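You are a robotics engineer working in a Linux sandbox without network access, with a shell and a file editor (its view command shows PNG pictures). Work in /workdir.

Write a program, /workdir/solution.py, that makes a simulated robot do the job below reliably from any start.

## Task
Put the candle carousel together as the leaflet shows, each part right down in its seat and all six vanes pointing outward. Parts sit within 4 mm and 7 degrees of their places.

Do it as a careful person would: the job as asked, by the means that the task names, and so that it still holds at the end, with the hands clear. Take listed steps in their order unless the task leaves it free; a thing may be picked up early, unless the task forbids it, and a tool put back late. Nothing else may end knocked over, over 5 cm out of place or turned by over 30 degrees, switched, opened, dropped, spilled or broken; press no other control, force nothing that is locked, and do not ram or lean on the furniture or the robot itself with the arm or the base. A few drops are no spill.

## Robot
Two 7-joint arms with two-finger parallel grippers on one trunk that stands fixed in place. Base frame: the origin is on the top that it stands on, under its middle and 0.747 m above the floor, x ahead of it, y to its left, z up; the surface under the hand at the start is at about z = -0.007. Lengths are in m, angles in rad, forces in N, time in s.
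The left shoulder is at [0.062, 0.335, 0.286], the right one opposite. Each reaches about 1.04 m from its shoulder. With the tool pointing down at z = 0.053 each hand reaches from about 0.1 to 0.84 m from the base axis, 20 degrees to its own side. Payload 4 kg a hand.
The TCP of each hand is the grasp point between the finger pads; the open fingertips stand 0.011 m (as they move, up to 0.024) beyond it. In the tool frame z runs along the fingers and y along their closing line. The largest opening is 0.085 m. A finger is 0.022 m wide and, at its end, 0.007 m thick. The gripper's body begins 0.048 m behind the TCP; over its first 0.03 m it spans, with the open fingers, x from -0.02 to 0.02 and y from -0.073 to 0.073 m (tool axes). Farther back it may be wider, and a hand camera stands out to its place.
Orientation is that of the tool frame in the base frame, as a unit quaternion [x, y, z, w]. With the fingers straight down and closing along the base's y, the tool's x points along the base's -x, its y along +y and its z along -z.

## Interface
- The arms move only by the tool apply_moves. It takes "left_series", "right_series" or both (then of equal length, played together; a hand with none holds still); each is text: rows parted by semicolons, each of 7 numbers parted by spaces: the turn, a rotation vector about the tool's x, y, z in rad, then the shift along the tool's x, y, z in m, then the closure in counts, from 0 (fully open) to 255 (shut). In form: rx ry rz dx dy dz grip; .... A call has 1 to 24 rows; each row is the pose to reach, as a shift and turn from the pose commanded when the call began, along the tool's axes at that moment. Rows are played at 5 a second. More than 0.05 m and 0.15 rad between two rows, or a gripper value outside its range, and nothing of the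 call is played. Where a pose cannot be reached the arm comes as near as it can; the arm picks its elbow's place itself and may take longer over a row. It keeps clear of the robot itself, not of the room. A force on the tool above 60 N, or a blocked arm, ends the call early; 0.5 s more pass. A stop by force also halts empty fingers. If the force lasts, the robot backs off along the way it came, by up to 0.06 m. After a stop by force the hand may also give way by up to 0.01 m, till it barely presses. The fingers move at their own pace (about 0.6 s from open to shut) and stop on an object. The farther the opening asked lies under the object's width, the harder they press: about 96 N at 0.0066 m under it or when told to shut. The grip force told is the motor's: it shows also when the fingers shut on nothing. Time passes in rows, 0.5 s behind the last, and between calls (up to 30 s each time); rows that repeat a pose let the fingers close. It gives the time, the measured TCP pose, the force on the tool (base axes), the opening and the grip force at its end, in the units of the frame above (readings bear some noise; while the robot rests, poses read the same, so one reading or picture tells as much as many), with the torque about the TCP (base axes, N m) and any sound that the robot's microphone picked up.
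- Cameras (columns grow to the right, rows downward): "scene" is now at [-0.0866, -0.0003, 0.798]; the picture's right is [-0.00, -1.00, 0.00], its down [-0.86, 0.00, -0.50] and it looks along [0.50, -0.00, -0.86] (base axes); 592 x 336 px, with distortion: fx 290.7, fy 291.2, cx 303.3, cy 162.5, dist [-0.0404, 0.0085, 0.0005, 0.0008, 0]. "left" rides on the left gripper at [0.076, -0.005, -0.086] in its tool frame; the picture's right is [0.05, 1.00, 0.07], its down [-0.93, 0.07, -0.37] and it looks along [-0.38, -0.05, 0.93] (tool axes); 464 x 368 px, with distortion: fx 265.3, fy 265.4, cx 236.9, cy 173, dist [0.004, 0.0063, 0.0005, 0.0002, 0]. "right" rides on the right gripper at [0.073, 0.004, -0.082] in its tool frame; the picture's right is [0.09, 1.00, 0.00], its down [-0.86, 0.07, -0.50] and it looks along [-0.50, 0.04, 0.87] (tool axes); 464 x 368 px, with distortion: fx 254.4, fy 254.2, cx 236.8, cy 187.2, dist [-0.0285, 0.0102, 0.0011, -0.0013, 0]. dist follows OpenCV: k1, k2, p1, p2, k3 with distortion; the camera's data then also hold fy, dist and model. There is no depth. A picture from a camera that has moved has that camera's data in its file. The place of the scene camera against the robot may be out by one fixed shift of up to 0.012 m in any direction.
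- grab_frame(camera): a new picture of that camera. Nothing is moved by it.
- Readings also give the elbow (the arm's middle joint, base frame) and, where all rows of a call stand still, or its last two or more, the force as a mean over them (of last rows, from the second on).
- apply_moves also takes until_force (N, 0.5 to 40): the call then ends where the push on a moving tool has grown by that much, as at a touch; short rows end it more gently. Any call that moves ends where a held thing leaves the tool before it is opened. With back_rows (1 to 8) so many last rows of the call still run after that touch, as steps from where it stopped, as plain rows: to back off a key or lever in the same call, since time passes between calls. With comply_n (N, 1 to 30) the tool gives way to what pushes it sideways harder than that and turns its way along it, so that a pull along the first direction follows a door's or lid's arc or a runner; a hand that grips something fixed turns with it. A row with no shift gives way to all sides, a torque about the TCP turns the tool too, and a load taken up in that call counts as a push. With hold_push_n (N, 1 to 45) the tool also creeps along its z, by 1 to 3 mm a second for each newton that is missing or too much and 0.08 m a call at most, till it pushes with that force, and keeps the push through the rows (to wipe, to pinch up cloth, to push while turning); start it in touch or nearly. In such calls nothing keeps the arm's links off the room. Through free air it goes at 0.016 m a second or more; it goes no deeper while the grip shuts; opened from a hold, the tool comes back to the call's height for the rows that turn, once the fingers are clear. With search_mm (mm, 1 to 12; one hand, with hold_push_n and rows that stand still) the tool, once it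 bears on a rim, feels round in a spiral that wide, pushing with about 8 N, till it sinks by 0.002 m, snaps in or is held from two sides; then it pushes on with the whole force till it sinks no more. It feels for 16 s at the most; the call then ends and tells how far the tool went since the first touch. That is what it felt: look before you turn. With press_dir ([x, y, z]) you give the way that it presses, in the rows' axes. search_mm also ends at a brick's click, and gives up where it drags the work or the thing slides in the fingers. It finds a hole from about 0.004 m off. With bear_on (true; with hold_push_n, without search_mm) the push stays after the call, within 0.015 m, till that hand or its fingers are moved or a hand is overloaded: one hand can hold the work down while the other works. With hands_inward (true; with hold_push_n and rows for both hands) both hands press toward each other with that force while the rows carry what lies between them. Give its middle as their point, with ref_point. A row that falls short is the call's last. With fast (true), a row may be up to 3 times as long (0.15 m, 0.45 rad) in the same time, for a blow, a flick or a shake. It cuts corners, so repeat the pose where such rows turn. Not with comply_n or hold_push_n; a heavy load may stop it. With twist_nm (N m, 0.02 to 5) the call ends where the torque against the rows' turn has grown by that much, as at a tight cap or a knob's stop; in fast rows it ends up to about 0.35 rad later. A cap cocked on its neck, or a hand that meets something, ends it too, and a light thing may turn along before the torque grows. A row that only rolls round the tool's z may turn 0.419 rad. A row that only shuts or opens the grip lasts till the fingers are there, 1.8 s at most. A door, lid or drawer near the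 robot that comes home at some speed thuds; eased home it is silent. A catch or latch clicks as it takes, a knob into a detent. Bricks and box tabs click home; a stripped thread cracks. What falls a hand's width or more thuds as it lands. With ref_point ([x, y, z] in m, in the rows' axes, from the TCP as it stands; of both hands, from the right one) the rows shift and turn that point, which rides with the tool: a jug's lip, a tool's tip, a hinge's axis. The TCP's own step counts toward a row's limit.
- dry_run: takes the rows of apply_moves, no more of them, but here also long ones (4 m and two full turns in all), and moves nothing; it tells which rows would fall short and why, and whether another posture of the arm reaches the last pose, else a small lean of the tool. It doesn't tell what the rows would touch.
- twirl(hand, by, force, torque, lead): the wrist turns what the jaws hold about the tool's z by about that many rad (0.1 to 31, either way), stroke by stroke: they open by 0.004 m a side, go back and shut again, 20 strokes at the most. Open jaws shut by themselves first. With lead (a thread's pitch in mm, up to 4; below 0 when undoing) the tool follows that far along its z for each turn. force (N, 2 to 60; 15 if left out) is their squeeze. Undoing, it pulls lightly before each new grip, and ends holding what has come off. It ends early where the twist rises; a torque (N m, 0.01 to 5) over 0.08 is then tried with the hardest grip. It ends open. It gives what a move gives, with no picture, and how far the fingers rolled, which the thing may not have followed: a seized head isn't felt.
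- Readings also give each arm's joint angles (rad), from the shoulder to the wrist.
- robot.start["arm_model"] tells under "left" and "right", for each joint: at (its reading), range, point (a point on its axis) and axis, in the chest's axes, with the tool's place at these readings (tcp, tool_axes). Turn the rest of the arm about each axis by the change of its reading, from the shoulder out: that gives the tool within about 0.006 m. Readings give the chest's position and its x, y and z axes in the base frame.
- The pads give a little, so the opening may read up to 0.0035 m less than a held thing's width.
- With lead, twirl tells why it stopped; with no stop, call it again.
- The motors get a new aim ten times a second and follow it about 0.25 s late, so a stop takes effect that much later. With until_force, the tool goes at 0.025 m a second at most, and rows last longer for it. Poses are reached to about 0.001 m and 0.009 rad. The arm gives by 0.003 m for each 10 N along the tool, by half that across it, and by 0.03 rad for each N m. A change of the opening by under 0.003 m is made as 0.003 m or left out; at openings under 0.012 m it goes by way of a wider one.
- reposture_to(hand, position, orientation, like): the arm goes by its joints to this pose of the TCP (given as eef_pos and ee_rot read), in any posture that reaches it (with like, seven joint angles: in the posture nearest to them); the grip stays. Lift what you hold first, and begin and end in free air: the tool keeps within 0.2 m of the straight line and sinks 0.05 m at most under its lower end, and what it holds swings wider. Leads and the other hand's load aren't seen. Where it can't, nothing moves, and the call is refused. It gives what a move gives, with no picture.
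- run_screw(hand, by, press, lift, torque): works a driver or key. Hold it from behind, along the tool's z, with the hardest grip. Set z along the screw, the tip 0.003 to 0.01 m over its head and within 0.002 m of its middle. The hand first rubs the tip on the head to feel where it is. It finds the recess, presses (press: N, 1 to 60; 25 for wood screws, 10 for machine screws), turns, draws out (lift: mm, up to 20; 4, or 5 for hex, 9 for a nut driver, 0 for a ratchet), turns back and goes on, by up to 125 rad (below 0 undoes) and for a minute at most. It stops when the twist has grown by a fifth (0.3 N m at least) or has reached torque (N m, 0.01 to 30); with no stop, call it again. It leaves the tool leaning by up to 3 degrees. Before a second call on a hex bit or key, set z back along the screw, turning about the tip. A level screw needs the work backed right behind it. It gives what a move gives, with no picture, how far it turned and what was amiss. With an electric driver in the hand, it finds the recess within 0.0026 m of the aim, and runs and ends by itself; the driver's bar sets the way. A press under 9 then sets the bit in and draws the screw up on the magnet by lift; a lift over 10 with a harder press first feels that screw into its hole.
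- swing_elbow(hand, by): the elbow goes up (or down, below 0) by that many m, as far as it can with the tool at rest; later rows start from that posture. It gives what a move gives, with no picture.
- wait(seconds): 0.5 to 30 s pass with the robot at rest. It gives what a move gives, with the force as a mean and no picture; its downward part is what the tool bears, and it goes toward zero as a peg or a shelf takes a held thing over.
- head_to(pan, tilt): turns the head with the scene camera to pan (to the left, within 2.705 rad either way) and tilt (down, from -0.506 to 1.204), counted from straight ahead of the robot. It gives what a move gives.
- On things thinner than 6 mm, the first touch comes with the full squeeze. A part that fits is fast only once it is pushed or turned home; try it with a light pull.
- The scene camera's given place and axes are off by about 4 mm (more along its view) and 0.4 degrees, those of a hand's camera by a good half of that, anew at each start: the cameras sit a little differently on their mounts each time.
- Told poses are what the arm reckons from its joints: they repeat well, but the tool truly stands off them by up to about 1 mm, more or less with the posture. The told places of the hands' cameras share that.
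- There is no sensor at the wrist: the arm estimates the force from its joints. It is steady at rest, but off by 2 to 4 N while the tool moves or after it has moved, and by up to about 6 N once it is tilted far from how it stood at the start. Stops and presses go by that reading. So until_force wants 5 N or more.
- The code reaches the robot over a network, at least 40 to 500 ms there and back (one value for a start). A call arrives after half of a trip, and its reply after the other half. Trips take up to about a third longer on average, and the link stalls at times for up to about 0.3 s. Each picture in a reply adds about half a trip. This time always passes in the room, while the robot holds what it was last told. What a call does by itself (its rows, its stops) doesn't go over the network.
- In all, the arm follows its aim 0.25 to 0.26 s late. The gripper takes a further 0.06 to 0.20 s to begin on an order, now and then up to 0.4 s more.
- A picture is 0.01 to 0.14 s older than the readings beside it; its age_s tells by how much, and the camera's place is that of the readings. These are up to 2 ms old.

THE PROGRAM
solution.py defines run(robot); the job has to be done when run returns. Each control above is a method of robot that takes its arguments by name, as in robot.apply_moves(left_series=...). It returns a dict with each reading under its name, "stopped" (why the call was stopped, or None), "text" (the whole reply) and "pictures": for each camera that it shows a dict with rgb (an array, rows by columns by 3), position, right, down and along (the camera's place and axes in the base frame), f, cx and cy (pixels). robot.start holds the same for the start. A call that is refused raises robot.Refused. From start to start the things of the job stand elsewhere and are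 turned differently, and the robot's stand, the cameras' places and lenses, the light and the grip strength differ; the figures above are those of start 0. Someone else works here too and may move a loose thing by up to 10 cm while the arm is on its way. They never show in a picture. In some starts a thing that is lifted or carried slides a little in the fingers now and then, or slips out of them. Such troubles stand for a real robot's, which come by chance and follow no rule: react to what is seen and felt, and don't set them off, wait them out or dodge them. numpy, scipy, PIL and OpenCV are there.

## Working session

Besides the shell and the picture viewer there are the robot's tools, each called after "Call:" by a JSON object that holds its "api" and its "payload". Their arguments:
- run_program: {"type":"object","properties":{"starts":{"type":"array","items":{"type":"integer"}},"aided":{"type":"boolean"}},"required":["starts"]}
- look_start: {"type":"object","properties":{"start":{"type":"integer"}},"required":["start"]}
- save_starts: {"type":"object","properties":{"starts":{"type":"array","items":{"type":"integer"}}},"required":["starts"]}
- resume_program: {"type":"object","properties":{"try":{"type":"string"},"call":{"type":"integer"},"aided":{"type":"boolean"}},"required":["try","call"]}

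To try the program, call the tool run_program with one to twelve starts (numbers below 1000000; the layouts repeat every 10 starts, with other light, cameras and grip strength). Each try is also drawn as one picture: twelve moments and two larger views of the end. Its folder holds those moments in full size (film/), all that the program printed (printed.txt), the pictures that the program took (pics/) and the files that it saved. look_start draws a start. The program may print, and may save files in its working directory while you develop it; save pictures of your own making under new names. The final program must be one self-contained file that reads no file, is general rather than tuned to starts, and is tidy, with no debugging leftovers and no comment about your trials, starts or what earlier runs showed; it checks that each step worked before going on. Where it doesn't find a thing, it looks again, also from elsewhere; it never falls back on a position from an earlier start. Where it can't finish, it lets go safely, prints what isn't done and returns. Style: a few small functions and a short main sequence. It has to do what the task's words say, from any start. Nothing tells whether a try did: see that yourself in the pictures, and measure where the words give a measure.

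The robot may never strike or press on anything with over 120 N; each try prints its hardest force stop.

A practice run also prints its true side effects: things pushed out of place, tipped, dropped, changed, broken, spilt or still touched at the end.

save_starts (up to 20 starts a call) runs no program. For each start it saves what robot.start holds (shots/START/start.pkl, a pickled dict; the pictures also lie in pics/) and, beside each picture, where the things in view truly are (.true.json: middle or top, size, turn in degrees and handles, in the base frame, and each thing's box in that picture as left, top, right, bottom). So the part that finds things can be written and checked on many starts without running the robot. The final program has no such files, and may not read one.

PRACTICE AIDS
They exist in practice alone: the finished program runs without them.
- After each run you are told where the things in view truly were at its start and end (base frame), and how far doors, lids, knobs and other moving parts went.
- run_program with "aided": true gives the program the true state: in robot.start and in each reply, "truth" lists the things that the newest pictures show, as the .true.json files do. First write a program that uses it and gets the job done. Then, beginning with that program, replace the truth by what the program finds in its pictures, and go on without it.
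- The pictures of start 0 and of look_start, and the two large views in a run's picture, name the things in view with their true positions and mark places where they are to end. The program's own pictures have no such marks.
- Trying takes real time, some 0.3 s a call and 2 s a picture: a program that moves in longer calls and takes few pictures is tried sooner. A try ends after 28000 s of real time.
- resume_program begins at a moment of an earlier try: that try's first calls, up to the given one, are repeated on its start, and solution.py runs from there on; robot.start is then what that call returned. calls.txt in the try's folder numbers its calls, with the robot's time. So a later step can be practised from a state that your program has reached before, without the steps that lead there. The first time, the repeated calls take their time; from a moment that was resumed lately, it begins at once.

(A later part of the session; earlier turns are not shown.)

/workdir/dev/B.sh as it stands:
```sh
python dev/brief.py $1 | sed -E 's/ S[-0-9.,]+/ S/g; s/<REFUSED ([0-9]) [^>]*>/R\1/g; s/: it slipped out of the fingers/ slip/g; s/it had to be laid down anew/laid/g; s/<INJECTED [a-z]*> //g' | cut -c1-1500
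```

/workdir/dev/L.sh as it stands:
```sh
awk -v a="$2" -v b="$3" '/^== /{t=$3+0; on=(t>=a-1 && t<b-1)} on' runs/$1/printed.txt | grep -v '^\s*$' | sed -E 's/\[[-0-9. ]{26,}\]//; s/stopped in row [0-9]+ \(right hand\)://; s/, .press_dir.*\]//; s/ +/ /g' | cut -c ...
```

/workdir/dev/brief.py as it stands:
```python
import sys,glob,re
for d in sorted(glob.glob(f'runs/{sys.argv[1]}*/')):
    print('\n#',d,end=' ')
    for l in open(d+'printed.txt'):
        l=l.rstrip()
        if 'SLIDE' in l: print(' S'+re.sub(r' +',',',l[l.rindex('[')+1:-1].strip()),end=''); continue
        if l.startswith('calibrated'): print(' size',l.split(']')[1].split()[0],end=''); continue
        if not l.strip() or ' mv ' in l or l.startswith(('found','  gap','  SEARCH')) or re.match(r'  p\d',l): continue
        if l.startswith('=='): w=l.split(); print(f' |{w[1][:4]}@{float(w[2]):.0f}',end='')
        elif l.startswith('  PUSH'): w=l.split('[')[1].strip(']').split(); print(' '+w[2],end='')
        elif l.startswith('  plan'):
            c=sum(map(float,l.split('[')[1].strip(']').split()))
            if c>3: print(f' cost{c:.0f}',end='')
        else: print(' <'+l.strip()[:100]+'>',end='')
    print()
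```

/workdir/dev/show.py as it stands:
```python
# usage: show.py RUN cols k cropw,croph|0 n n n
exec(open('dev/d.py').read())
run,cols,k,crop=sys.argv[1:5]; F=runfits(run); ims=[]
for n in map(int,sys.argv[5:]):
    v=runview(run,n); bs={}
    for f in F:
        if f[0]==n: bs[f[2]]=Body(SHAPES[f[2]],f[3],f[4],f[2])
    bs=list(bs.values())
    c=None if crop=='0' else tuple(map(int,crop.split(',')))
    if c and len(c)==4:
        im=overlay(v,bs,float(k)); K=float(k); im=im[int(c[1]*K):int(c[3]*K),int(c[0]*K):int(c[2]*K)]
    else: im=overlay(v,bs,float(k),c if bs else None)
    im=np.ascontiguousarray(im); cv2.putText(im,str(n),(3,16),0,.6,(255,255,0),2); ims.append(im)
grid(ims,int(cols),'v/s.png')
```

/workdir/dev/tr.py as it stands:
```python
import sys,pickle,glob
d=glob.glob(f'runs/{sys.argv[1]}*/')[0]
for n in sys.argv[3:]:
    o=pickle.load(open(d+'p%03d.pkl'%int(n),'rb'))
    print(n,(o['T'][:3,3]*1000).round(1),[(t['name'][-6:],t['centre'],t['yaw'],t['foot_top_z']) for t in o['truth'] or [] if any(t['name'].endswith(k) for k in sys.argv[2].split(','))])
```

Call:
{"api": "run_program", "payload": {"starts": [140,142,150,151,153,154,157,159], "aided": true}}

```text
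start 140: the program ran to its end; ended at 1156 s after 548 calls; force stops 0; side effects: none; picture: runs/028_start140/film.png
truly, at the start (base frame, m): carousel base middle [0.391, -0.154, 0.013], turned 137.0 degrees; turntable middle [0.209, -0.06, 0.066], turned 142.0 degrees; toy fir middle [0.165, 0.245, 0.021], turned 160.0 degrees; toy snowman middle [0.337, 0.068, 0.02], turned -177.0 degrees; turned post middle [0.417, 0.069, 0.055], turned 99.0 degrees; turned post middle [0.374, 0.015, 0.055], turned 115.0 degrees; cross beam middle [0.555, -0.102, -0.002], turned 142.0 degrees; small candle middle [0.259, 0.102, 0.025], turned 96.0 degrees; small candle middle [0.361, 0.183, 0.025], turned 116.0 degrees; small candle middle [0.375, 0.125, 0.025], turned 95.0 degrees; small candle middle [0.316, 0.167, 0.025], turned 140.0 degrees; vane hub middle [0.484, -0.326, 0.005], turned -156.0 degrees; vane middle [0.698, -0.294, 0.013], turned -46.0 degrees; vane middle [0.661, -0.33, 0.013], turned -46.0 degrees; vane middle [0.623, -0.366, 0.013], turned -46.0 degrees; vane middle [0.586, -0.401, 0.013], turned -46.0 degrees
truly, at the end (base frame, m): carousel base middle [0.392, -0.154, 0.013], turned 137.0 degrees; turntable middle [0.391, -0.154, 0.085], turned 104.0 degrees; toy snowman middle [0.362, -0.161, 0.047], turned 153.0 degrees; turned post middle [0.445, -0.203, 0.071], turned 56.0 degrees; turned post middle [0.339, -0.105, 0.071], turned 79.0 degrees; cross beam middle [0.392, -0.153, 0.124], turned 137.0 degrees; small candle middle [0.375, -0.225, 0.044], turned -20.0 degrees; small candle middle [0.408, -0.082, 0.044], turned 12.0 degrees; small candle middle [0.321, -0.175, 0.044], turned 73.0 degrees; small candle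 middle [0.462, -0.132, 0.044], turned 103.0 degrees; vane hub middle [0.391, -0.154, 0.153], turned -116.0 degrees; vane middle [0.327, -0.159, 0.162], turned -176.0 degrees; vane middle [0.455, -0.149, 0.165], turned 4.0 degrees; vane middle [0.354, -0.1, 0.163], turned 124.0 degrees; vane middle [0.427, -0.207, 0.165], turned -56.0 degrees; vane middle [0.419, -0.095, 0.164], turned 64.0 degrees

start 142: the program ran to its end; ended at 985 s after 496 calls; force stops 0; side effects: none; picture: runs/028_start142/film.png
truly, at the start (base frame, m): carousel base middle [0.389, -0.102, 0.014], turned 127.0 degrees; turntable middle [0.198, 0.04, 0.067], turned 150.0 degrees; toy fir middle [0.217, -0.204, 0.023], turned 32.0 degrees; toy snowman middle [0.191, 0.189, 0.022], turned 158.0 degrees; turned post middle [0.325, 0.063, 0.056], turned 142.0 degrees; turned post middle [0.26, 0.144, 0.056], turned 163.0 degrees; cross beam middle [0.565, 0.002, 0.0], turned 117.0 degrees; small candle middle [0.436, 0.146, 0.027], turned 166.0 degrees; small candle middle [0.365, 0.198, 0.027], turned 107.0 degrees; small candle middle [0.334, 0.13, 0.027], turned 165.0 degrees; small candle middle [0.306, 0.245, 0.027], turned 159.0 degrees; vane hub middle [0.488, -0.244, 0.006], turned 172.0 degrees; vane middle [0.728, -0.358, 0.001], turned 34.0 degrees; vane middle [0.716, -0.2, 0.015], turned -44.0 degrees; vane middle [0.68, -0.237, 0.015], turned -44.0 degrees; vane middle [0.644, -0.274, 0.015], turned -44.0 degrees
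truly, at the end (base frame, m): carousel base middle [0.39, -0.102, 0.014], turned 127.0 degrees; turntable middle [0.39, -0.102, 0.087], turned 137.0 degrees; toy snowman middle [0.369, -0.124, 0.048], turned 141.0 degrees; turned post middle [0.433, -0.159, 0.073], turned 85.0 degrees; turned post middle [0.346, -0.044, 0.073], turned 162.0 degrees; cross beam middle [0.39, -0.102, 0.125], turned -53.0 degrees; small candle middle [0.463, -0.093, 0.045], turned 86.0 degrees; small candle middle [0.317, -0.111, 0.045], turned 17.0 degrees; small candle middle [0.361, -0.17, 0.045], turned -128.0 degrees; small candle middle [0.419, -0.034, 0.045], turned -170.0 degrees; vane hub middle [0.39, -0.102, 0.154], turned -172.0 degrees; vane middle [0.415, -0.043, 0.165], turned 68.0 degrees; vane middle [0.454, -0.094, 0.165], turned 8.0 degrees; vane middle [0.326, -0.11, 0.166], turned -172.0 degrees; vane middle [0.429, -0.153, 0.165], turned -52.0 degrees; vane middle [0.351, -0.051, 0.166], turned 128.0 degrees

start 150: the program ran to its end; ended at 922 s after 443 calls; force stops 0; side effects: none; picture: runs/028_start150/film.png
truly, at the start (base frame, m): carousel base middle [0.391, -0.154, 0.013], turned 137.0 degrees; turntable middle [0.209, -0.06, 0.066], turned 142.0 degrees; toy fir middle [0.165, 0.245, 0.021], turned 160.0 degrees; toy snowman middle [0.337, 0.068, 0.02], turned -177.0 degrees; turned post middle [0.417, 0.069, 0.055], turned 99.0 degrees; turned post middle [0.374, 0.015, 0.055], turned 115.0 degrees; cross beam middle [0.555, -0.102, -0.002], turned 142.0 degrees; small candle middle [0.259, 0.102, 0.025], turned 96.0 degrees; small candle middle [0.361, 0.183, 0.025], turned 116.0 degrees; small candle middle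 [0.375, 0.125, 0.025], turned 95.0 degrees; small candle middle [0.316, 0.167, 0.025], turned 140.0 degrees; vane hub middle [0.484, -0.326, 0.005], turned -156.0 degrees; vane middle [0.698, -0.294, 0.013], turned -46.0 degrees; vane middle [0.661, -0.33, 0.013], turned -46.0 degrees; vane middle [0.623, -0.366, 0.013], turned -46.0 degrees; vane middle [0.586, -0.401, 0.013], turned -46.0 degrees
truly, at the end (base frame, m): carousel base middle [0.391, -0.152, 0.013], turned 137.0 degrees; turntable middle [0.391, -0.152, 0.085], turned 108.0 degrees; toy snowman middle [0.362, -0.161, 0.047], turned 155.0 degrees; turned post middle [0.338, -0.103, 0.071], turned 79.0 degrees; turned post middle [0.444, -0.2, 0.071], turned 75.0 degrees; cross beam middle [0.391, -0.151, 0.124], turned 137.0 degrees; small candle middle [0.375, -0.224, 0.044], turned -25.0 degrees; small candle middle [0.461, -0.13, 0.044], turned 141.0 degrees; small candle middle [0.407, -0.08, 0.044], turned -42.0 degrees; small candle middle [0.321, -0.174, 0.044], turned -112.0 degrees; vane hub middle [0.391, -0.152, 0.153], turned -116.0 degrees; vane middle [0.327, -0.156, 0.163], turned -176.0 degrees; vane middle [0.455, -0.148, 0.164], turned 4.0 degrees; vane middle [0.42, -0.094, 0.164], turned 64.0 degrees; vane middle [0.362, -0.209, 0.164], turned -116.0 degrees; vane middle [0.355, -0.098, 0.163], turned 124.0 degrees

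start 151: the program ran to its end; ended at 895 s after 433 calls; force stops 0; side effects: none; picture: runs/028_start151/film.png
truly, at the start (base frame, m): carousel base middle [0.416, -0.053, 0.018], turned 146.0 degrees; turntable middle [0.205, 0.044, 0.073], turned 164.0 degrees; toy fir middle [0.159, 0.152, 0.027], turned -58.0 degrees; toy snowman middle [0.124, -0.099, 0.026], turned 76.0 degrees; turned post middle [0.332, 0.106, 0.062], turned 157.0 degrees; turned post middle [0.41, 0.163, 0.062], turned 121.0 degrees; cross beam middle [0.538, 0.043, 0.003], turned 143.0 degrees; small candle middle [0.363, 0.151, 0.031], turned 129.0 degrees; small candle middle [0.262, 0.178, 0.031], turned 129.0 degrees; small candle middle [0.327, 0.244, 0.031], turned 141.0 degrees; small candle middle [0.304, 0.159, 0.031], turned 167.0 degrees; vane hub middle [0.528, -0.196, 0.01], turned -47.0 degrees; vane middle [0.768, -0.17, 0.019], turned -46.0 degrees; vane middle [0.729, -0.208, 0.019], turned -46.0 degrees; vane middle [0.69, -0.245, 0.019], turned -46.0 degrees; vane middle [0.651, -0.282, 0.019], turned -46.0 degrees
truly, at the end (base frame, m): carousel base middle [0.417, -0.051, 0.018], turned 146.0 degrees; turntable middle [0.417, -0.051, 0.094], turned 141.0 degrees; toy snowman middle [0.397, -0.076, 0.054], turned -30.0 degrees; turned post middle [0.479, -0.093, 0.079], turned 113.0 degrees; turned post middle [0.355, -0.009, 0.079], turned 86.0 degrees; cross beam middle [0.418, -0.051, 0.134], turned 146.0 degrees; small candle middle [0.423, 0.025, 0.05], turned -39.0 degrees; small candle middle [0.348, -0.085, 0.05], turned -21.0 degrees; small candle middle [0.486, -0.018, 0.05], turned 59.0 degrees; small candle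 middle [0.412, -0.128, 0.05], turned -30.0 degrees; vane hub middle [0.417, -0.051, 0.164], turned -48.0 degrees; vane middle [0.483, -0.037, 0.175], turned 12.0 degrees; vane middle [0.372, -0.002, 0.175], turned 132.0 degrees; vane middle [0.352, -0.066, 0.176], turned -168.0 degrees; vane middle [0.438, 0.013, 0.175], turned 72.0 degrees; vane middle [0.462, -0.101, 0.175], turned -48.0 degrees

start 153: the program ran to its end; ended at 914 s after 430 calls; force stops 0; side effects: none; picture: runs/028_start153/film.png
truly, at the start (base frame, m): carousel base middle [0.383, -0.082, 0.019], turned -58.0 degrees; turntable middle [0.096, -0.105, 0.076], turned 62.0 degrees; toy fir middle [0.237, 0.193, 0.028], turned 108.0 degrees; toy snowman middle [0.143, 0.045, 0.027], turned -69.0 degrees; turned post middle [0.414, 0.103, 0.064], turned 171.0 degrees; turned post middle [0.228, 0.066, 0.064], turned 142.0 degrees; cross beam middle [0.573, 0.0, 0.004], turned 138.0 degrees; small candle middle [0.258, 0.131, 0.032], turned 165.0 degrees; small candle middle [0.32, 0.142, 0.032], turned 127.0 degrees; small candle middle [0.33, 0.101, 0.032], turned 104.0 degrees; small candle middle [0.279, 0.244, 0.032], turned 125.0 degrees; vane hub middle [0.584, -0.161, 0.011], turned -142.0 degrees; vane middle [0.769, -0.173, 0.02], turned -46.0 degrees; vane middle [0.729, -0.211, 0.02], turned -46.0 degrees; vane middle [0.689, -0.249, 0.02], turned -46.0 degrees; vane middle [0.649, -0.288, 0.02], turned -46.0 degrees
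truly, at the end (base frame, m): carousel base middle [0.383, -0.082, 0.019], turned -58.0 degrees; turntable middle [0.383, -0.083, 0.097], turned -180.0 degrees; toy fir middle [0.383, -0.115, 0.057], turned 140.0 degrees; toy snowman middle [0.383, -0.05, 0.056], turned 68.0 degrees; turned post middle [0.423, -0.148, 0.082], turned 110.0 degrees; turned post middle [0.342, -0.017, 0.082], turned 139.0 degrees; cross beam middle [0.382, -0.082, 0.138], turned -58.0 degrees; small candle middle [0.462, -0.08, 0.052], turned -173.0 degrees; small candle middle [0.42, -0.013, 0.052], turned 84.0 degrees; small candle middle [0.346, -0.152, 0.052], turned 67.0 degrees; small candle middle [0.303, -0.085, 0.052], turned 109.0 degrees; vane hub middle [0.383, -0.083, 0.169], turned -115.0 degrees; vane middle [0.412, -0.02, 0.182], turned 65.0 degrees; vane middle [0.423, -0.139, 0.18], turned -55.0 degrees; vane middle [0.354, -0.146, 0.18], turned -115.0 degrees; vane middle [0.343, -0.027, 0.182], turned 125.0 degrees

start 154: the program ran to its end; ended at 1069 s after 505 calls; force stops 0; side effects: none; picture: runs/028_start154/film.png
truly, at the start (base frame, m): carousel base middle [0.449, -0.05, 0.013], turned 154.0 degrees; turntable middle [0.155, -0.133, 0.068], turned -155.0 degrees; toy fir middle [0.187, 0.209, 0.022], turned -134.0 degrees; toy snowman middle [0.281, 0.182, 0.02], turned -28.0 degrees; turned post middle [0.332, 0.051, 0.056], turned 113.0 degrees; turned post middle [0.356, 0.101, 0.056], turned 126.0 degrees; cross beam middle [0.527, 0.083, -0.002], turned -36.0 degrees; small candle middle [0.431, 0.192, 0.026], turned 134.0 degrees; small candle middle [0.373, 0.134, 0.026], turned 110.0 degrees; small candle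 middle [0.314, 0.217, 0.026], turned 176.0 degrees; small candle middle [0.23, 0.202, 0.026], turned 158.0 degrees; vane hub middle [0.661, -0.071, 0.004], turned -1.0 degrees; vane middle [0.874, -0.236, -0.001], turned -83.0 degrees; vane middle [0.735, -0.175, 0.014], turned -39.0 degrees; vane middle [0.701, -0.217, 0.014], turned -39.0 degrees; vane middle [0.667, -0.258, 0.014], turned -39.0 degrees
truly, at the end (base frame, m): carousel base middle [0.45, -0.051, 0.013], turned 154.0 degrees; turntable middle [0.45, -0.051, 0.088], turned 173.0 degrees; toy fir middle [0.445, -0.082, 0.05], turned -121.0 degrees; toy snowman middle [0.454, -0.02, 0.048], turned 152.0 degrees; turned post middle [0.516, -0.084, 0.073], turned 83.0 degrees; turned post middle [0.383, -0.018, 0.073], turned 93.0 degrees; cross beam middle [0.45, -0.051, 0.128], turned -26.0 degrees; small candle middle [0.386, -0.093, 0.045], turned 74.0 degrees; small candle middle [0.455, -0.127, 0.045], turned -8.0 degrees; small candle middle [0.514, -0.008, 0.045], turned 97.0 degrees; small candle middle [0.445, 0.026, 0.045], turned 153.0 degrees; vane hub middle [0.45, -0.051, 0.158], turned 123.0 degrees; vane middle [0.48, 0.009, 0.169], turned 64.0 degrees; vane middle [0.487, -0.106, 0.169], turned -57.0 degrees; vane middle [0.42, -0.11, 0.17], turned -117.0 degrees; vane middle [0.413, 0.005, 0.169], turned 124.0 degrees

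start 157: the program ran to its end; ended at 1063 s after 541 calls; force stops 0; side effects: none; picture: runs/028_start157/film.png
truly, at the start (base frame, m): carousel base middle [0.38, -0.15, 0.014], turned 166.0 degrees; turntable middle [0.14, -0.052, 0.069], turned 156.0 degrees; toy fir middle [0.337, 0.19, 0.023], turned -82.0 degrees; toy snowman middle [0.079, 0.129, 0.022], turned -108.0 degrees; turned post middle [0.259, -0.019, 0.057], turned 139.0 degrees; turned post middle [0.286, 0.048, 0.057], turned 155.0 degrees; cross beam middle [0.467, -0.012, 0.0], turned 140.0 degrees; small candle middle [0.359, 0.079, 0.027], turned 121.0 degrees; small candle middle [0.251, 0.082, 0.027], turned 107.0 degrees; small candle middle [0.149, 0.133, 0.027], turned 110.0 degrees; small candle middle [0.211, 0.159, 0.027], turned 151.0 degrees; vane hub middle [0.624, -0.107, 0.006], turned 154.0 degrees; vane middle [0.723, -0.257, 0.015], turned -42.0 degrees; vane middle [0.687, -0.296, 0.015], turned -42.0 degrees; vane middle [0.652, -0.335, 0.015], turned -42.0 degrees; vane middle [0.616, -0.375, 0.015], turned -42.0 degrees
truly, at the end (base frame, m): carousel base middle [0.38, -0.15, 0.014], turned 166.0 degrees; turntable middle [0.38, -0.15, 0.088], turned -168.0 degrees; toy fir middle [0.374, -0.12, 0.051], turned 5.0 degrees; toy snowman middle [0.387, -0.18, 0.049], turned 27.0 degrees; turned post middle [0.309, -0.132, 0.074], turned 119.0 degrees; turned post middle [0.452, -0.168, 0.074], turned -121.0 degrees; cross beam middle [0.38, -0.15, 0.128], turned -14.0 degrees; small candle middle [0.433, -0.095, 0.046], turned 68.0 degrees; small candle middle [0.401, -0.222, 0.046], turned -63.0 degrees; small candle middle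 [0.36, -0.077, 0.046], turned 119.0 degrees; small candle middle [0.328, -0.204, 0.046], turned 70.0 degrees; vane hub middle [0.38, -0.15, 0.158], turned -106.0 degrees; vane middle [0.316, -0.165, 0.169], turned -166.0 degrees; vane middle [0.399, -0.087, 0.169], turned 74.0 degrees; vane middle [0.426, -0.198, 0.169], turned -46.0 degrees; vane middle [0.335, -0.102, 0.169], turned 134.0 degrees

start 159: the program ran to its end; ended at 1075 s after 458 calls; force stops 0; side effects: none; picture: runs/028_start159/film.png
truly, at the start (base frame, m): carousel base middle [0.429, -0.122, 0.015], turned 156.0 degrees; turntable middle [0.126, -0.087, 0.07], turned 105.0 degrees; toy fir middle [0.392, 0.073, 0.024], turned 45.0 degrees; toy snowman middle [0.427, 0.164, 0.022], turned 35.0 degrees; turned post middle [0.441, 0.1, 0.058], turned 134.0 degrees; turned post middle [0.22, 0.027, 0.058], turned 113.0 degrees; cross beam middle [0.55, 0.02, 0.0], turned 132.0 degrees; small candle middle [0.473, 0.147, 0.028], turned 134.0 degrees; small candle middle [0.29, 0.055, 0.028], turned 130.0 degrees; small candle middle [0.367, 0.213, 0.028], turned 162.0 degrees; small candle middle [0.319, 0.229, 0.028], turned 96.0 degrees; vane hub middle [0.652, -0.087, 0.006], turned -142.0 degrees; vane middle [0.768, -0.213, 0.016], turned -49.0 degrees; vane middle [0.727, -0.248, 0.015], turned -49.0 degrees; vane middle [0.686, -0.283, 0.016], turned -49.0 degrees; vane middle [0.645, -0.318, 0.015], turned -49.0 degrees
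truly, at the end (base frame, m): carousel base middle [0.431, -0.121, 0.015], turned 156.0 degrees; turntable middle [0.431, -0.121, 0.09], turned 130.0 degrees; toy fir middle [0.455, -0.1, 0.052], turned -70.0 degrees; toy snowman middle [0.407, -0.141, 0.05], turned 44.0 degrees; turned post middle [0.362, -0.09, 0.076], turned 117.0 degrees; turned post middle [0.5, -0.152, 0.076], turned 74.0 degrees; cross beam middle [0.432, -0.121, 0.131], turned -24.0 degrees; small candle middle [0.368, -0.166, 0.047], turned 115.0 degrees; small candle middle [0.438, -0.198, 0.047], turned 27.0 degrees; small candle middle [0.423, -0.044, 0.047], turned 143.0 degrees; small candle middle [0.493, -0.076, 0.047], turned 59.0 degrees; vane hub middle [0.431, -0.121, 0.161], turned -113.0 degrees; vane middle [0.498, -0.113, 0.172], turned 7.0 degrees; vane middle [0.404, -0.183, 0.173], turned -113.0 degrees; vane middle [0.364, -0.129, 0.172], turned -173.0 degrees; vane middle [0.471, -0.175, 0.173], turned -53.0 degrees
```

```bash
cd /workdir && export OMP_NUM_THREADS=1 OPENBLAS_NUM_THREADS=1 && bash dev/B.sh 028; bash dev/L.sh 027_start142 466 588 130 | grep -v "swing" | grep "PUSH\|^ p\|gap 0\|==" | head -60
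```

```text
# runs/028_start140/  |turn@0 size 0.964 <seats turntable 0.04 0 [ 1.21  0.18 -0.53]> -0.1 |fir@154 S S -0.6 |snow@206 cost4 -0.9 |cand@263 -0.3 |cand@309 -0.5 |cand@352 -0.5 |cand@396 -0.7 |post@435 0.5 |post@475 0.2 |beam@513 0.9 |hub@556 -0.3 |vane@596 0.2 |vane@642 S -0.1 |vane@686 cost8 S 0. <vane: it did not stay in its seat> |vane@758 <seats vane 0.15 4 [ 1.48 -1.38  0.18]> cost6 1.3 |vane@850 cost4 -0.5 |vane@896 1.2 |vane@948 <vane: none is found> |vane@948 <seats vane 0.09 0 [0.09 0.32 0.8 ]> cost40 cost16 <vane: laid> |vane@1053 <seats vane 0.08 0 [ 0.55  0.64 -0.39]> cost4 0.3

# runs/028_start142/  |turn@0 size 0.959 <seats turntable 0.04 0 [ 0.75 -0.16 -0.4 ]> 1.1 |fir@146 S S S 0.2 |snow@191 cost3 6.1 6.1 -0.4 |cand@242 -0.3 |cand@282 -0.4 |cand@323 -0.6 |cand@363 S -0.1 |post@404 10.5 12.2 -0.2 |post@449 11.1 12.5 -0.2 |beam@492 <MISSED beam p76> <beam: a part has been moved> |beam@504 <seats beam 0.1 0 [-0.37 -0.78  0.27]> cost3 <beam slip> |beam@564 <seats beam 0.1 0 [-0.68 -0.24  1.04]> cost3 14.9 1.9 |hub@659 0.1 |vane@698 cost6 2.7 |vane@742 cost7 0.9 |vane@782 cost14 1. |vane@828 cost12 1.5 |vane@882 cost10 0.6 |vane@932 cost4 1.4

# runs/028_start150/  |turn@0 size 0.964 <seats turntable 0.04 0 [ 2.07 -0.59 -0.34]> 1.3 |fir@150 -0.7 |snow@204 cost4 0.3 |cand@251 -1.4 |cand@295 0.4 |cand@341 0.7 |cand@382 -0.8 |post@424 -0.1 |post@470 10.5 12.2 -0.3 |beam@515 12. 0.9 |hub@559 -0.3 |vane@601 2.1 |vane@648 16.4 1.9 |vane@694 cost7 5.6 2.2 |vane@746 cost6 0.9 |vane@812 cost4 1.4 |vane@870 S 0.7

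# runs/028_start151/  |turn@0 size 0.999 <seats turntable 0.05 0 [-0.14 -0.11  0.75]> 0.5 |fir@146 -0.6 |snow@196 -1. |cand@253 -1.1 |cand@299 S S S -0.1 |cand@347 -0.3 |cand@397 0.2 |post@454 0.5 |post@490 0.2 |beam@525 0.6 |hub@569 -0.2 |vane@608 0.3 |vane@654 0.6 |vane@707 0.7 |vane@753 cost8 0.4 |vane@799 cost7 1.2 |vane@843 cost3 S S S 0.

# runs/028_start153/  |turn@0 size 1.032 <seats turntable 0.04 0 [ 1.13 -0.91  1.65]> -0.3 |fir@176 0.1 |snow@226 -0.4 |cand@289 -0.7 |cand@334 -0.6 |cand@377 -0.8 |cand@422 -0.7 |post@459 0. |post@498 0.1 |beam@538 1. |hub@590 -0.1 |vane@633 S S S 1.3 |vane@678 1. |vane@728 S S S 1. |vane@773 cost6 0.7 |vane@816 cost7 0.8 |vane@859 cost3 0.6

# runs/028_start154/  |turn@0 size 0.994 <seats turntable 0.04 0 [ 0.19 -0.42  1.07]> -0. |fir@156 cost3 6. -0.6 |snow@210 -0.5 |cand@276 -0.6 |cand@321 0.7 |cand@363 -0.3 |cand@406 -0.3 |post@453 11.2 11.6 0.3 |post@502 0.4 |beam@539 0.9 |hub@582 <MISSED hub p83> <hub: a part has been moved> |hub@592 <seats hub 0.09 1 [-0.57 -0.82  0.41]> -0.1 |vane@681 cost42 S S S 0.6 |vane@727 cost42 1.3 |vane@777 cost42 0.3 |vane@824 cost45 1. |vane@877 cost43 0.7 |vane@920 cost40 cost6 <vane: laid> |vane@984 <seats vane 0.07 4 [ 1.23  1.88 -5.44]> cost3 0.3

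# runs/028_start157/  |turn@0 size 0.984 <seats turntable 0.05 0 [-1.14 -0.62  2.06]> -0. |fir@158 -0.6 |snow@208 R2 R1 R0 -1. |cand@267 0.2 |cand@309 0. |cand@348 -0.1 |cand@386 0.3 |post@430 0.3 |post@468 S S S 24.7 24.7 24.7 24.5 24.8 24.7 24.7 S S 42.8 42.9 43. 42.7 43. 42.9 42.7 S S S 26.5 26.5 26.7 26.5 26.8 26.7 26.8 <post: it does not go down into its seat> |post@593 <seats post 0.15 1 [ 0.74 -0.78  2.97]> 1.2 |beam@680 0.4 |hub@736 0.2 |vane@779 14.1 15.7 0.6 |vane@826 0.9 |vane@876 0.3 |vane@921 cost8 S S S -1.4 |vane@966 cost6 1. |vane@1010 cost4 S S S 4.1 1.9

# runs/028_start159/  |turn@0 size 1.004 <seats turntable 0.04 0 [ 0.75 -0.52  0.78]> 1.4 |fir@177 5.4 5.8 -1.4 |snow@249 cost3 0. |cand@302 -1. |cand@349 -0.2 |cand@395 -0.4 |cand@441 -0.1 |post@486 0.6 |post@530 -0.2 |beam@573 <beam slip> |beam@593 <seats beam 0.08 0 [0.48 0.45 2.54]> 1.1 |hub@699 S S -0.2 |vane@744 1.8 |vane@796 1.4 |vane@843 1.2 |vane@897 cost8 2.2 |vane@968 cost6 1.7 |vane@1023 cost3 S 1.5
== post 466.2
 plan [0. 0.]
 p71 approach post q 0.49 0.65 [-0.1 -0.5 0.2] [-0. -0. 0.2]
 p72 approach post q 0.52 0.67 [0.1 0. 0.1] [-0. 0. -1.1]
 gap 0.0168 0.0164 Hold(point=(0, 0, 90), width=17, reach=18, slack=16, yaw=0, roll=0)
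 p73 gripped post q 0.00 0.00 [ 0. 0.1 -0.1] [ 0. -0. 0.]
 p74 in hand load q 0.77 0.77
 p74 carrier base q 0.50 0.50 [ 0.6 0.9 -0.5] [-0. -0. 0.5]
 p75 in hand load q 0.75 0.75
 p75 carrier base q 0.54 0.54 [-0.6 -0.4 0. ] [ 0. -0. -0.1]
 p76 in hand load q 0.74 0.74
 p76 carrier base q 0.53 0.53 [ 0.1 -0.2 -0. ] [-0. -0. 0.]
 PUSH post 0 [-0.2 -0.1 11.6]
 PUSH post 1 [ 1.8 0.1 13.1]
 PUSH post 2 [-0.8 0.1 11.2]
 PUSH post 3 [ 2.1 0.2 13.2]
 PUSH post 4 [-2.4 -0.8 0.2]
 p77 seated post q 0.42 0.42 [-0.6 -0.1 0.5] [-0. -0. 0.2]
== post 518.2
 plan [0.]
 p78 approach post q 0.55 0.63 [ 0.4 -0.4 0. ] [-0. -0. -0.7]
 p79 approach post q 0.54 0.67 [-0.1 -0.1 0.4] [-0. -0. -2.1]
 gap 0.0168 0.0164 Hold(point=(0, 0, 90), width=17, reach=18, slack=16, yaw=0, roll=0)
 p80 gripped post q 0.00 0.00 [-0.4 -0.1 0. ] [ 0.2 -0.1 0.1]
 p81 in hand load q 0.84 0.84
 p81 carrier base q 0.50 0.50 [0.3 0.1 0.4] [ 0. -0. -0.2]
 p82 in hand load q 0.80 0.80
 p82 carrier base q 0.53 0.53 [ 0.2 -0.4 0. ] [0. 0. 0.]
 p83 in hand load q 0.79 0.79
 p83 carrier base q 0.48 0.48 [-0.1 -0.2 -0.1] [-0. -0. -0.1]
 PUSH post 0 [-0.1 -0. 10.9]
 PUSH post 1 [-0. 0.8 11.8]
 PUSH post 2 [-0.1 -0.5 10.9]
 PUSH post 3 [ 1.2 2.7 12.6]
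 PUSH post 4 [-0.8 -2.8 11.2]
 PUSH post 5 [-1.4 1.1 12.6]
 PUSH post 6 [ 1.4 -1.1 12.7]
 p84 in hand load q 0.77 0.81 SLIDE [0. 0. 0.6]
 p84 carrier base q 0.53 0.53 [-0.1 -0.2 -0.1] [ 0. -0. 0.2]
 p85 in hand load q 0.70 0.70
 p85 carrier base q 0.47 0.47 [-0. -0. 0.2] [ 0. -0. -0.]
 PUSH post 0 [-0.5 -0.9 10.8]
 PUSH post 1 [ 0.7 1.8 12.5]
 PUSH post 2 [-0.6 -1.5 -0.3]
 p86 seated post q 0.41 0.41 [ 0. 0.3 -0. ] [-0. -0. 1.]
```

```bash
cd /workdir && export OMP_NUM_THREADS=1 OPENBLAS_NUM_THREADS=1 && bash dev/L.sh 028_start140 686 758 140 | tail -32; echo; bash dev/L.sh 028_start157 468 593 130 | grep "PUSH post [06]\|^ p\|gap 0\|==" | head -60
```

```text
 mv t=701 [ 534. -422. 43.] e [0.6 0.3 0.6] [-0. 0.1 0. ] F [0.7, -0.4, 2.4] gap 9.5 
 gap 0.0095 0.0093 Hold(point=(13, 0, 5.6), width=9.6, reach=3.6, slack=8, yaw=0, roll=0)
 p105 gripped vane q 0.00 0.00 [0.1 0.4 0.1] [-0.1 -0. 0.1]
 mv t=703 [ 534. -422. 68.] e [0.5 0.5 0.2] [ 0. 0.1 -0.2] F [-0.2, 0.7, 1.1] gap 9.5 
 mv t=705 [ 534. -422. 257.] e [0.1 0.4 0.8] [-0.2 0.2 -0.1] F [1.6, 0.4, 0.0] gap 9.1 
 mv t=718 [ 370. -120. 264.] e [ 0.6 0.1 -0.3] [-0.2 0.1 0.1] F [1.7, -0.2, 1.3] gap 9.1 swing 
 p106 in hand load q 0.71 0.71
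 p106 carrier base q 0.58 0.58 [ 0.1 -0.1 -0.3] [ 0. -0. 0.1]
 p106 carrier hub q 0.66 0.66 [0.2 0.4 0.1] [ 0.3 -0.1 0.2]
 mv t=722 [ 369. -120. 256.] e [-0.3 0.2 0.1] [ 0.1 -0.2 -0.2] F [-1.5, -0.9, -1.6] gap 9.1 swing 
 mv t=723 [ 369. -119. 238.] e [-0.1 0.5 -0. ] [ 0.2 -0.2 -0.2] F [-2.6, 0.6, -1.7] gap 9.1 
 p107 in hand load q 0.91 0.91
 p107 carrier hub q 0.68 0.68 [ 0.4 -0.1 0.2] [ 0.1 -0.2 0.4]
 mv t=725 [ 369. -120. 214.] e [-0.3 0.3 -0.1] [-0.1 0.1 -0.1] F [-0.1, -0.5, -2.2] gap 9.1 {'until_force': 7} 
 p108 in hand load q 0.89 0.93 SLIDE [ 0.2 0.8 -0.2]
 p108 carrier hub q 0.66 0.66 [-0.2 -0.1 0.1] [-0.2 -0.1 -0.3]
 mv t=726 [ 369. -119. 215.] e [-0. 0.7 0.4] [-0.3 -0.1 0.3] F [-1.9, -0.2, -1.3] gap 9.1 {'until_force': 7} 
 mv t=731 [ 369. -120. 194.] e [ 0.2 -0.1 6.9] [-0.4 -0. 0.2] F [-1.5, 0.7, -0.3] gap 9.1 {'until_force': 7} the force on the tool changed b
 PUSH vane 0 [ 0.3 -0.3 0. ]
 mv t=733 [ 369. -120. 194.] e [-0.1 0.2 -0.1] [ 0. 0. -0.] F [-0.9, 0.3, -2.5] gap 17.8 
 mv t=734 [ 369. -120. 224.] e [0.3 0.4 0.2] [ 0.1 -0.1 0. ] F [-2.4, -0.4, -0.6] gap 17.8 
 mv t=735 [ 369. -121. 240.] e [ 0.3 -0.2 -0.2] [ 0.1 -0.1 0. ] F [-2.2, 0.1, -1.1] gap 17.8 
 mv t=736 [ 369. -121. 240.] e [ 0.3 -0. -0.2] [ 0. -0.1 0. ] F [-2.3, -0.1, -0.9] gap 84.7 
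 mv t=739 [ 369. -120. 241.] e [0.3 0.2 0.1] [-0.3 0. 0. ] F [0.8, 0.8, -0.3] gap 84.7 swing 
 p109 seated vane q 0.06 0.06 [-0.3 0.6 0. ] [-0. 0.1 -0.5]
 mv t=744 [ 369. -120. 240.] e [ 0.7 0.4 -0.3] [0. 0. 0.] F [0.0, -0.7, 0.5] gap 84.7 swing 
 p110 seated vane q 0.09 0.09 [-1.1 0.1 0. ] [-0. 0. -1.6]
 mv t=749 [ 368. -120. 241.] e [-0.1 0.4 -0.1] [ 0.1 -0.1 0.3] F [1.1, -0.6, -0.2] gap 84.7 swing 
 p111 seated vane q 0.05 0.05 [-0.7 0.6 0. ] [-0. -0.2 0.1]
 mv t=758 [ 369. -120. 241.] e [ 0.4 0.2 -0.1] [-0.1 -0.1 0.1] F [-0.3, -0.4, 0.9] gap 84.7 swing 
 p112 seated vane q 0.05 0.05 [-1.1 -0.2 0. ] [-0.1 -0.1 -1. ]
vane: it did not stay in its seat

== post 468.3
 plan [0.]
 p68 approach post q 0.53 0.63 [-0.5 -0.2 0.1] [0. 0. 0.1]
 p69 approach post q 0.55 0.67 [-0.1 -0.1 0.4] [0. 0. 1.4]
 gap 0.0171 0.0167 Hold(point=(0, 0, 90), width=17, reach=18, slack=16, yaw=0, roll=0)
 p70 gripped post q 0.00 0.00 [-0.2 -0.1 -0.3] [ 0.1 -0.1 0. ]
 p71 in hand load q 0.40 0.49 SLIDE [-0.8 18. 0.6]
 p71 carrier base q 0.61 0.61 [ 0.4 0.8 -0.5] [-0. -0. -0.]
 p72 in hand load q 0.34 0.51 SLIDE [-2. 18.6 0.2]
 p72 carrier base q 0.59 0.59 [-0.3 -0.4 -0.1] [ 0. -0. 0.]
 p73 in hand load q 0.37 0.53 SLIDE [-0.2 17.8 0.8]
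 p73 carrier base q 0.60 0.60 [-0.2 -0.1 0.2] [ 0. -0. 0.]
 PUSH post 0 [ 0. 0.3 24.7]
 PUSH post 6 [ 0.7 -0.8 24.7]
 p74 in hand load q 0.41 0.49 SLIDE [-0.6 18. -1. ]
 p74 carrier base q 0.60 0.60 [ 0. 0.3 -0.5] [ 0. -0. -0.]
 p75 in hand load q 0.34 0.44 SLIDE [-2.6 -0.4 1.6]
 p75 carrier base q 0.56 0.56 [ 0.1 -0.1 0.3] [-0. -0. 0.1]
 PUSH post 0 [ 0. 0.9 42.8]
 PUSH post 6 [ 0.7 -1.6 42.7]
 p76 in hand load q 0.43 0.43
 p76 carrier base q 0.61 0.61 [ 0.1 -0.2 0.1] [ 0. -0. -0.]
 p77 in hand load q 0.35 0.57 SLIDE [-0.4 19. -3.8]
 p77 carrier base q 0.59 0.59 [-0.2 0.1 0. ] [-0. -0. 0.]
 p78 in hand load q 0.35 0.44 SLIDE [-1.2 17.2 0.6]
 p78 carrier base q 0.61 0.61 [ 0.2 0. -0.2] [-0. -0. -0.]
 p79 in hand load q 0.37 0.47 SLIDE [ 0. 16.2 -7. ]
 p79 carrier base q 0.60 0.60 [-0.1 0.1 0. ] [ 0. -0. -0.1]
 PUSH post 0 [ 0.1 -0.2 26.5]
 PUSH post 6 [ 0.2 -1.2 26.8]
```

```bash
cd /workdir && export OMP_NUM_THREADS=1 OPENBLAS_NUM_THREADS=1 && python dev/show.py 028_start140 3 1 0 105 108 109 && cp v/s.png v/a.png && python dev/show.py 028_start157 3 1 0 70 71 73 && python - <<'E'
import cv2,numpy as np
a,b=cv2.imread('v/a.png'),cv2.imread('v/s.png'); cv2.imwrite('v/s.png',np.vstack([a,b]))
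E
python dev/tr.py 028_start140 vane,hub 105 106 107 108 109 ; python dev/tr.py 028_start157 post 70 71 72 73 74 75; bash dev/L.sh 028_start157 468 593 130 | sed -n 9,26p
```

```text
105 [ 534.2 -422.5   43. ] [('ne hub', [0.392, -0.154, 0.153], -117.0, [0.14, 0.166]), ('vane', [0.327, -0.157, 0.163], -177.0, [0.144, 0.181]), ('vane', [0.456, -0.151, 0.165], 3.0, [0.148, 0.181]), ('vane', [0.624, -0.366, 0.013], -47.0, [-0.004, 0.031]), ('vane', [0.587, -0.402, 0.013], -47.0, [-0.004, 0.031])]
106 [ 369.7 -119.6  263.6] [('ne hub', [0.392, -0.154, 0.153], -117.0, [0.14, 0.166]), ('vane', [0.327, -0.157, 0.163], -177.0, [0.144, 0.181]), ('vane', [0.456, -0.151, 0.165], 3.0, [0.148, 0.181]), ('vane', [0.624, -0.366, 0.013], -47.0, [-0.004, 0.031]), ('vane', [0.586, -0.401, 0.013], -47.0, [-0.004, 0.031])]
107 [ 369.1 -119.3  238. ] [('ne hub', [0.392, -0.154, 0.153], -117.0, [0.14, 0.166]), ('vane', [0.327, -0.157, 0.163], -177.0, [0.144, 0.181]), ('vane', [0.456, -0.151, 0.165], 3.0, [0.148, 0.181]), ('vane', [0.624, -0.366, 0.013], -47.0, [-0.004, 0.031]), ('vane', [0.586, -0.401, 0.013], -47.0, [-0.004, 0.031])]
108 [ 368.9 -119.8  214.1] [('ne hub', [0.392, -0.154, 0.153], -117.0, [0.14, 0.166]), ('vane', [0.327, -0.157, 0.163], -177.0, [0.144, 0.181]), ('vane', [0.456, -0.151, 0.165], 3.0, [0.148, 0.181]), ('vane', [0.624, -0.366, 0.013], -47.0, [-0.004, 0.031]), ('vane', [0.586, -0.401, 0.013], -47.0, [-0.004, 0.031])]
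109 [ 368.9 -120.4  240.8] [('ne hub', [0.391, -0.154, 0.153], -115.0, [0.14, 0.166]), ('vane', [0.327, -0.159, 0.162], -175.0, [0.144, 0.181]), ('vane', [0.456, -0.149, 0.165], 5.0, [0.148, 0.181]), ('vane', [0.624, -0.366, 0.013], -47.0, [-0.004, 0.031]), ('vane', [0.586, -0.401, 0.013], -47.0, [-0.004, 0.031])]
70 [286.8  48.2  88.6] [('d post', [0.309, -0.132, 0.074], 119.0, [0.011, 0.138]), ('d post', [0.286, 0.048, 0.057], 155.0, [-0.006, 0.121])]
71 [ 452.9 -167.4  292.8] [('d post', [0.309, -0.132, 0.074], 119.0, [0.011, 0.138]), ('d post', [0.45, -0.168, 0.233], 125.0, [0.17, 0.297])]
72 [ 451.8 -167.   165.2] [('d post', [0.309, -0.132, 0.074], 119.0, [0.011, 0.138]), ('d post', [0.449, -0.169, 0.106], 125.0, [0.042, 0.169])]
73 [ 450.6 -167.5  147.1] [('d post', [0.309, -0.132, 0.074], 119.0, [0.011, 0.138]), ('d post', [0.448, -0.169, 0.087], 125.0, [0.024, 0.151])]
74 [ 452.4 -168.4  180.7] [('d post', [0.309, -0.132, 0.074], 119.0, [0.011, 0.138]), ('d post', [0.449, -0.17, 0.121], 125.0, [0.058, 0.185])]
75 [ 450.4 -167.7  146.9] [('d post', [0.309, -0.132, 0.074], 119.0, [0.011, 0.138]), ('d post', [0.448, -0.169, 0.087], 125.0, [0.024, 0.151])]
 gap 0.0171 0.0167 Hold(point=(0, 0, 90), width=17, reach=18, slack=16, yaw=0, roll=0)
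 p70 gripped post q 0.00 0.00 [-0.2 -0.1 -0.3] [ 0.1 -0.1 0. ]
 mv t=481 [287. 48. 113.] e [ 0.3 -0.2 -0.3] [-0.1 0.1 0.2] F [-0.6, -0.4, -0.9] gap 17.1 
 mv t=482 [286. 47. 294.] e [-0.2 -1.1 0.6] [-0.1 0.1 0.2] F [-1.6, -0.7, -0.1] gap 17.1 
 mv t=486 [ 453. -167. 293.] e [ 0.7 0.3 -0.2] [0.1 0.1 0.2] F [-1.4, 0.2, 0.4] gap 17.7 swing 
 p71 in hand load q 0.40 0.49 SLIDE [-0.8 18. 0.6]
 p71 carrier base q 0.61 0.61 [ 0.4 0.8 -0.5] [-0. -0. -0.]
 mv t=487 [ 453. -167. 311.] e [0.5 0.4 0.1] [0.1 0. 0.2] F [-1.4, 0.2, -0.3] gap 17.7 
 mv t=491 [ 452. -167. 165.] e [-0.4 0.1 -0.5] [-0. -0.1 0.3] F [-0.7, -0.7, 1.0] gap 17.7 
 p72 in hand load q 0.34 0.51 SLIDE [-2. 18.6 0.2]
 p72 carrier base q 0.59 0.59 [-0.3 -0.4 -0.1] [ 0. -0. 0.]
 mv t=493 [ 451. -168. 147.] e [0.1 0.6 4.9] [-0.2 0.3 0.2] F [-2.2, -1.2, 0.5] gap 17.7 {'until_force': 7} the force on the tool 
 p73 in hand load q 0.37 0.53 SLIDE [-0.2 17.8 0.8]
 p73 carrier base q 0.60 0.60 [-0.2 -0.1 0.2] [ 0. -0. 0.]
 mv t=495 [ 452. -168. 147.] e [-0.7 -0.2 5.4] [ 0.1 -0.2 0.3] F [-0.8, -0.8, -0.9] gap 17.7 {'until_force': 7} the force on the t
 mv t=496 [ 452. -167. 147.] e [-0.3 -0. 21. ] [ 0.1 -0.2 -0.1] F [-1.0, -1.3, -0.2] gap 17.7 {'until_force': 7} the force on the 
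 PUSH post 0 [ 0. 0.3 24.7]
 mv t=498 [ 453. -166. 150.] e [-0.3 0.4 0.2] [ 0.1 -0.2 -0.1] F [-1.2, -0.6, -1.1] gap 17.7 
```

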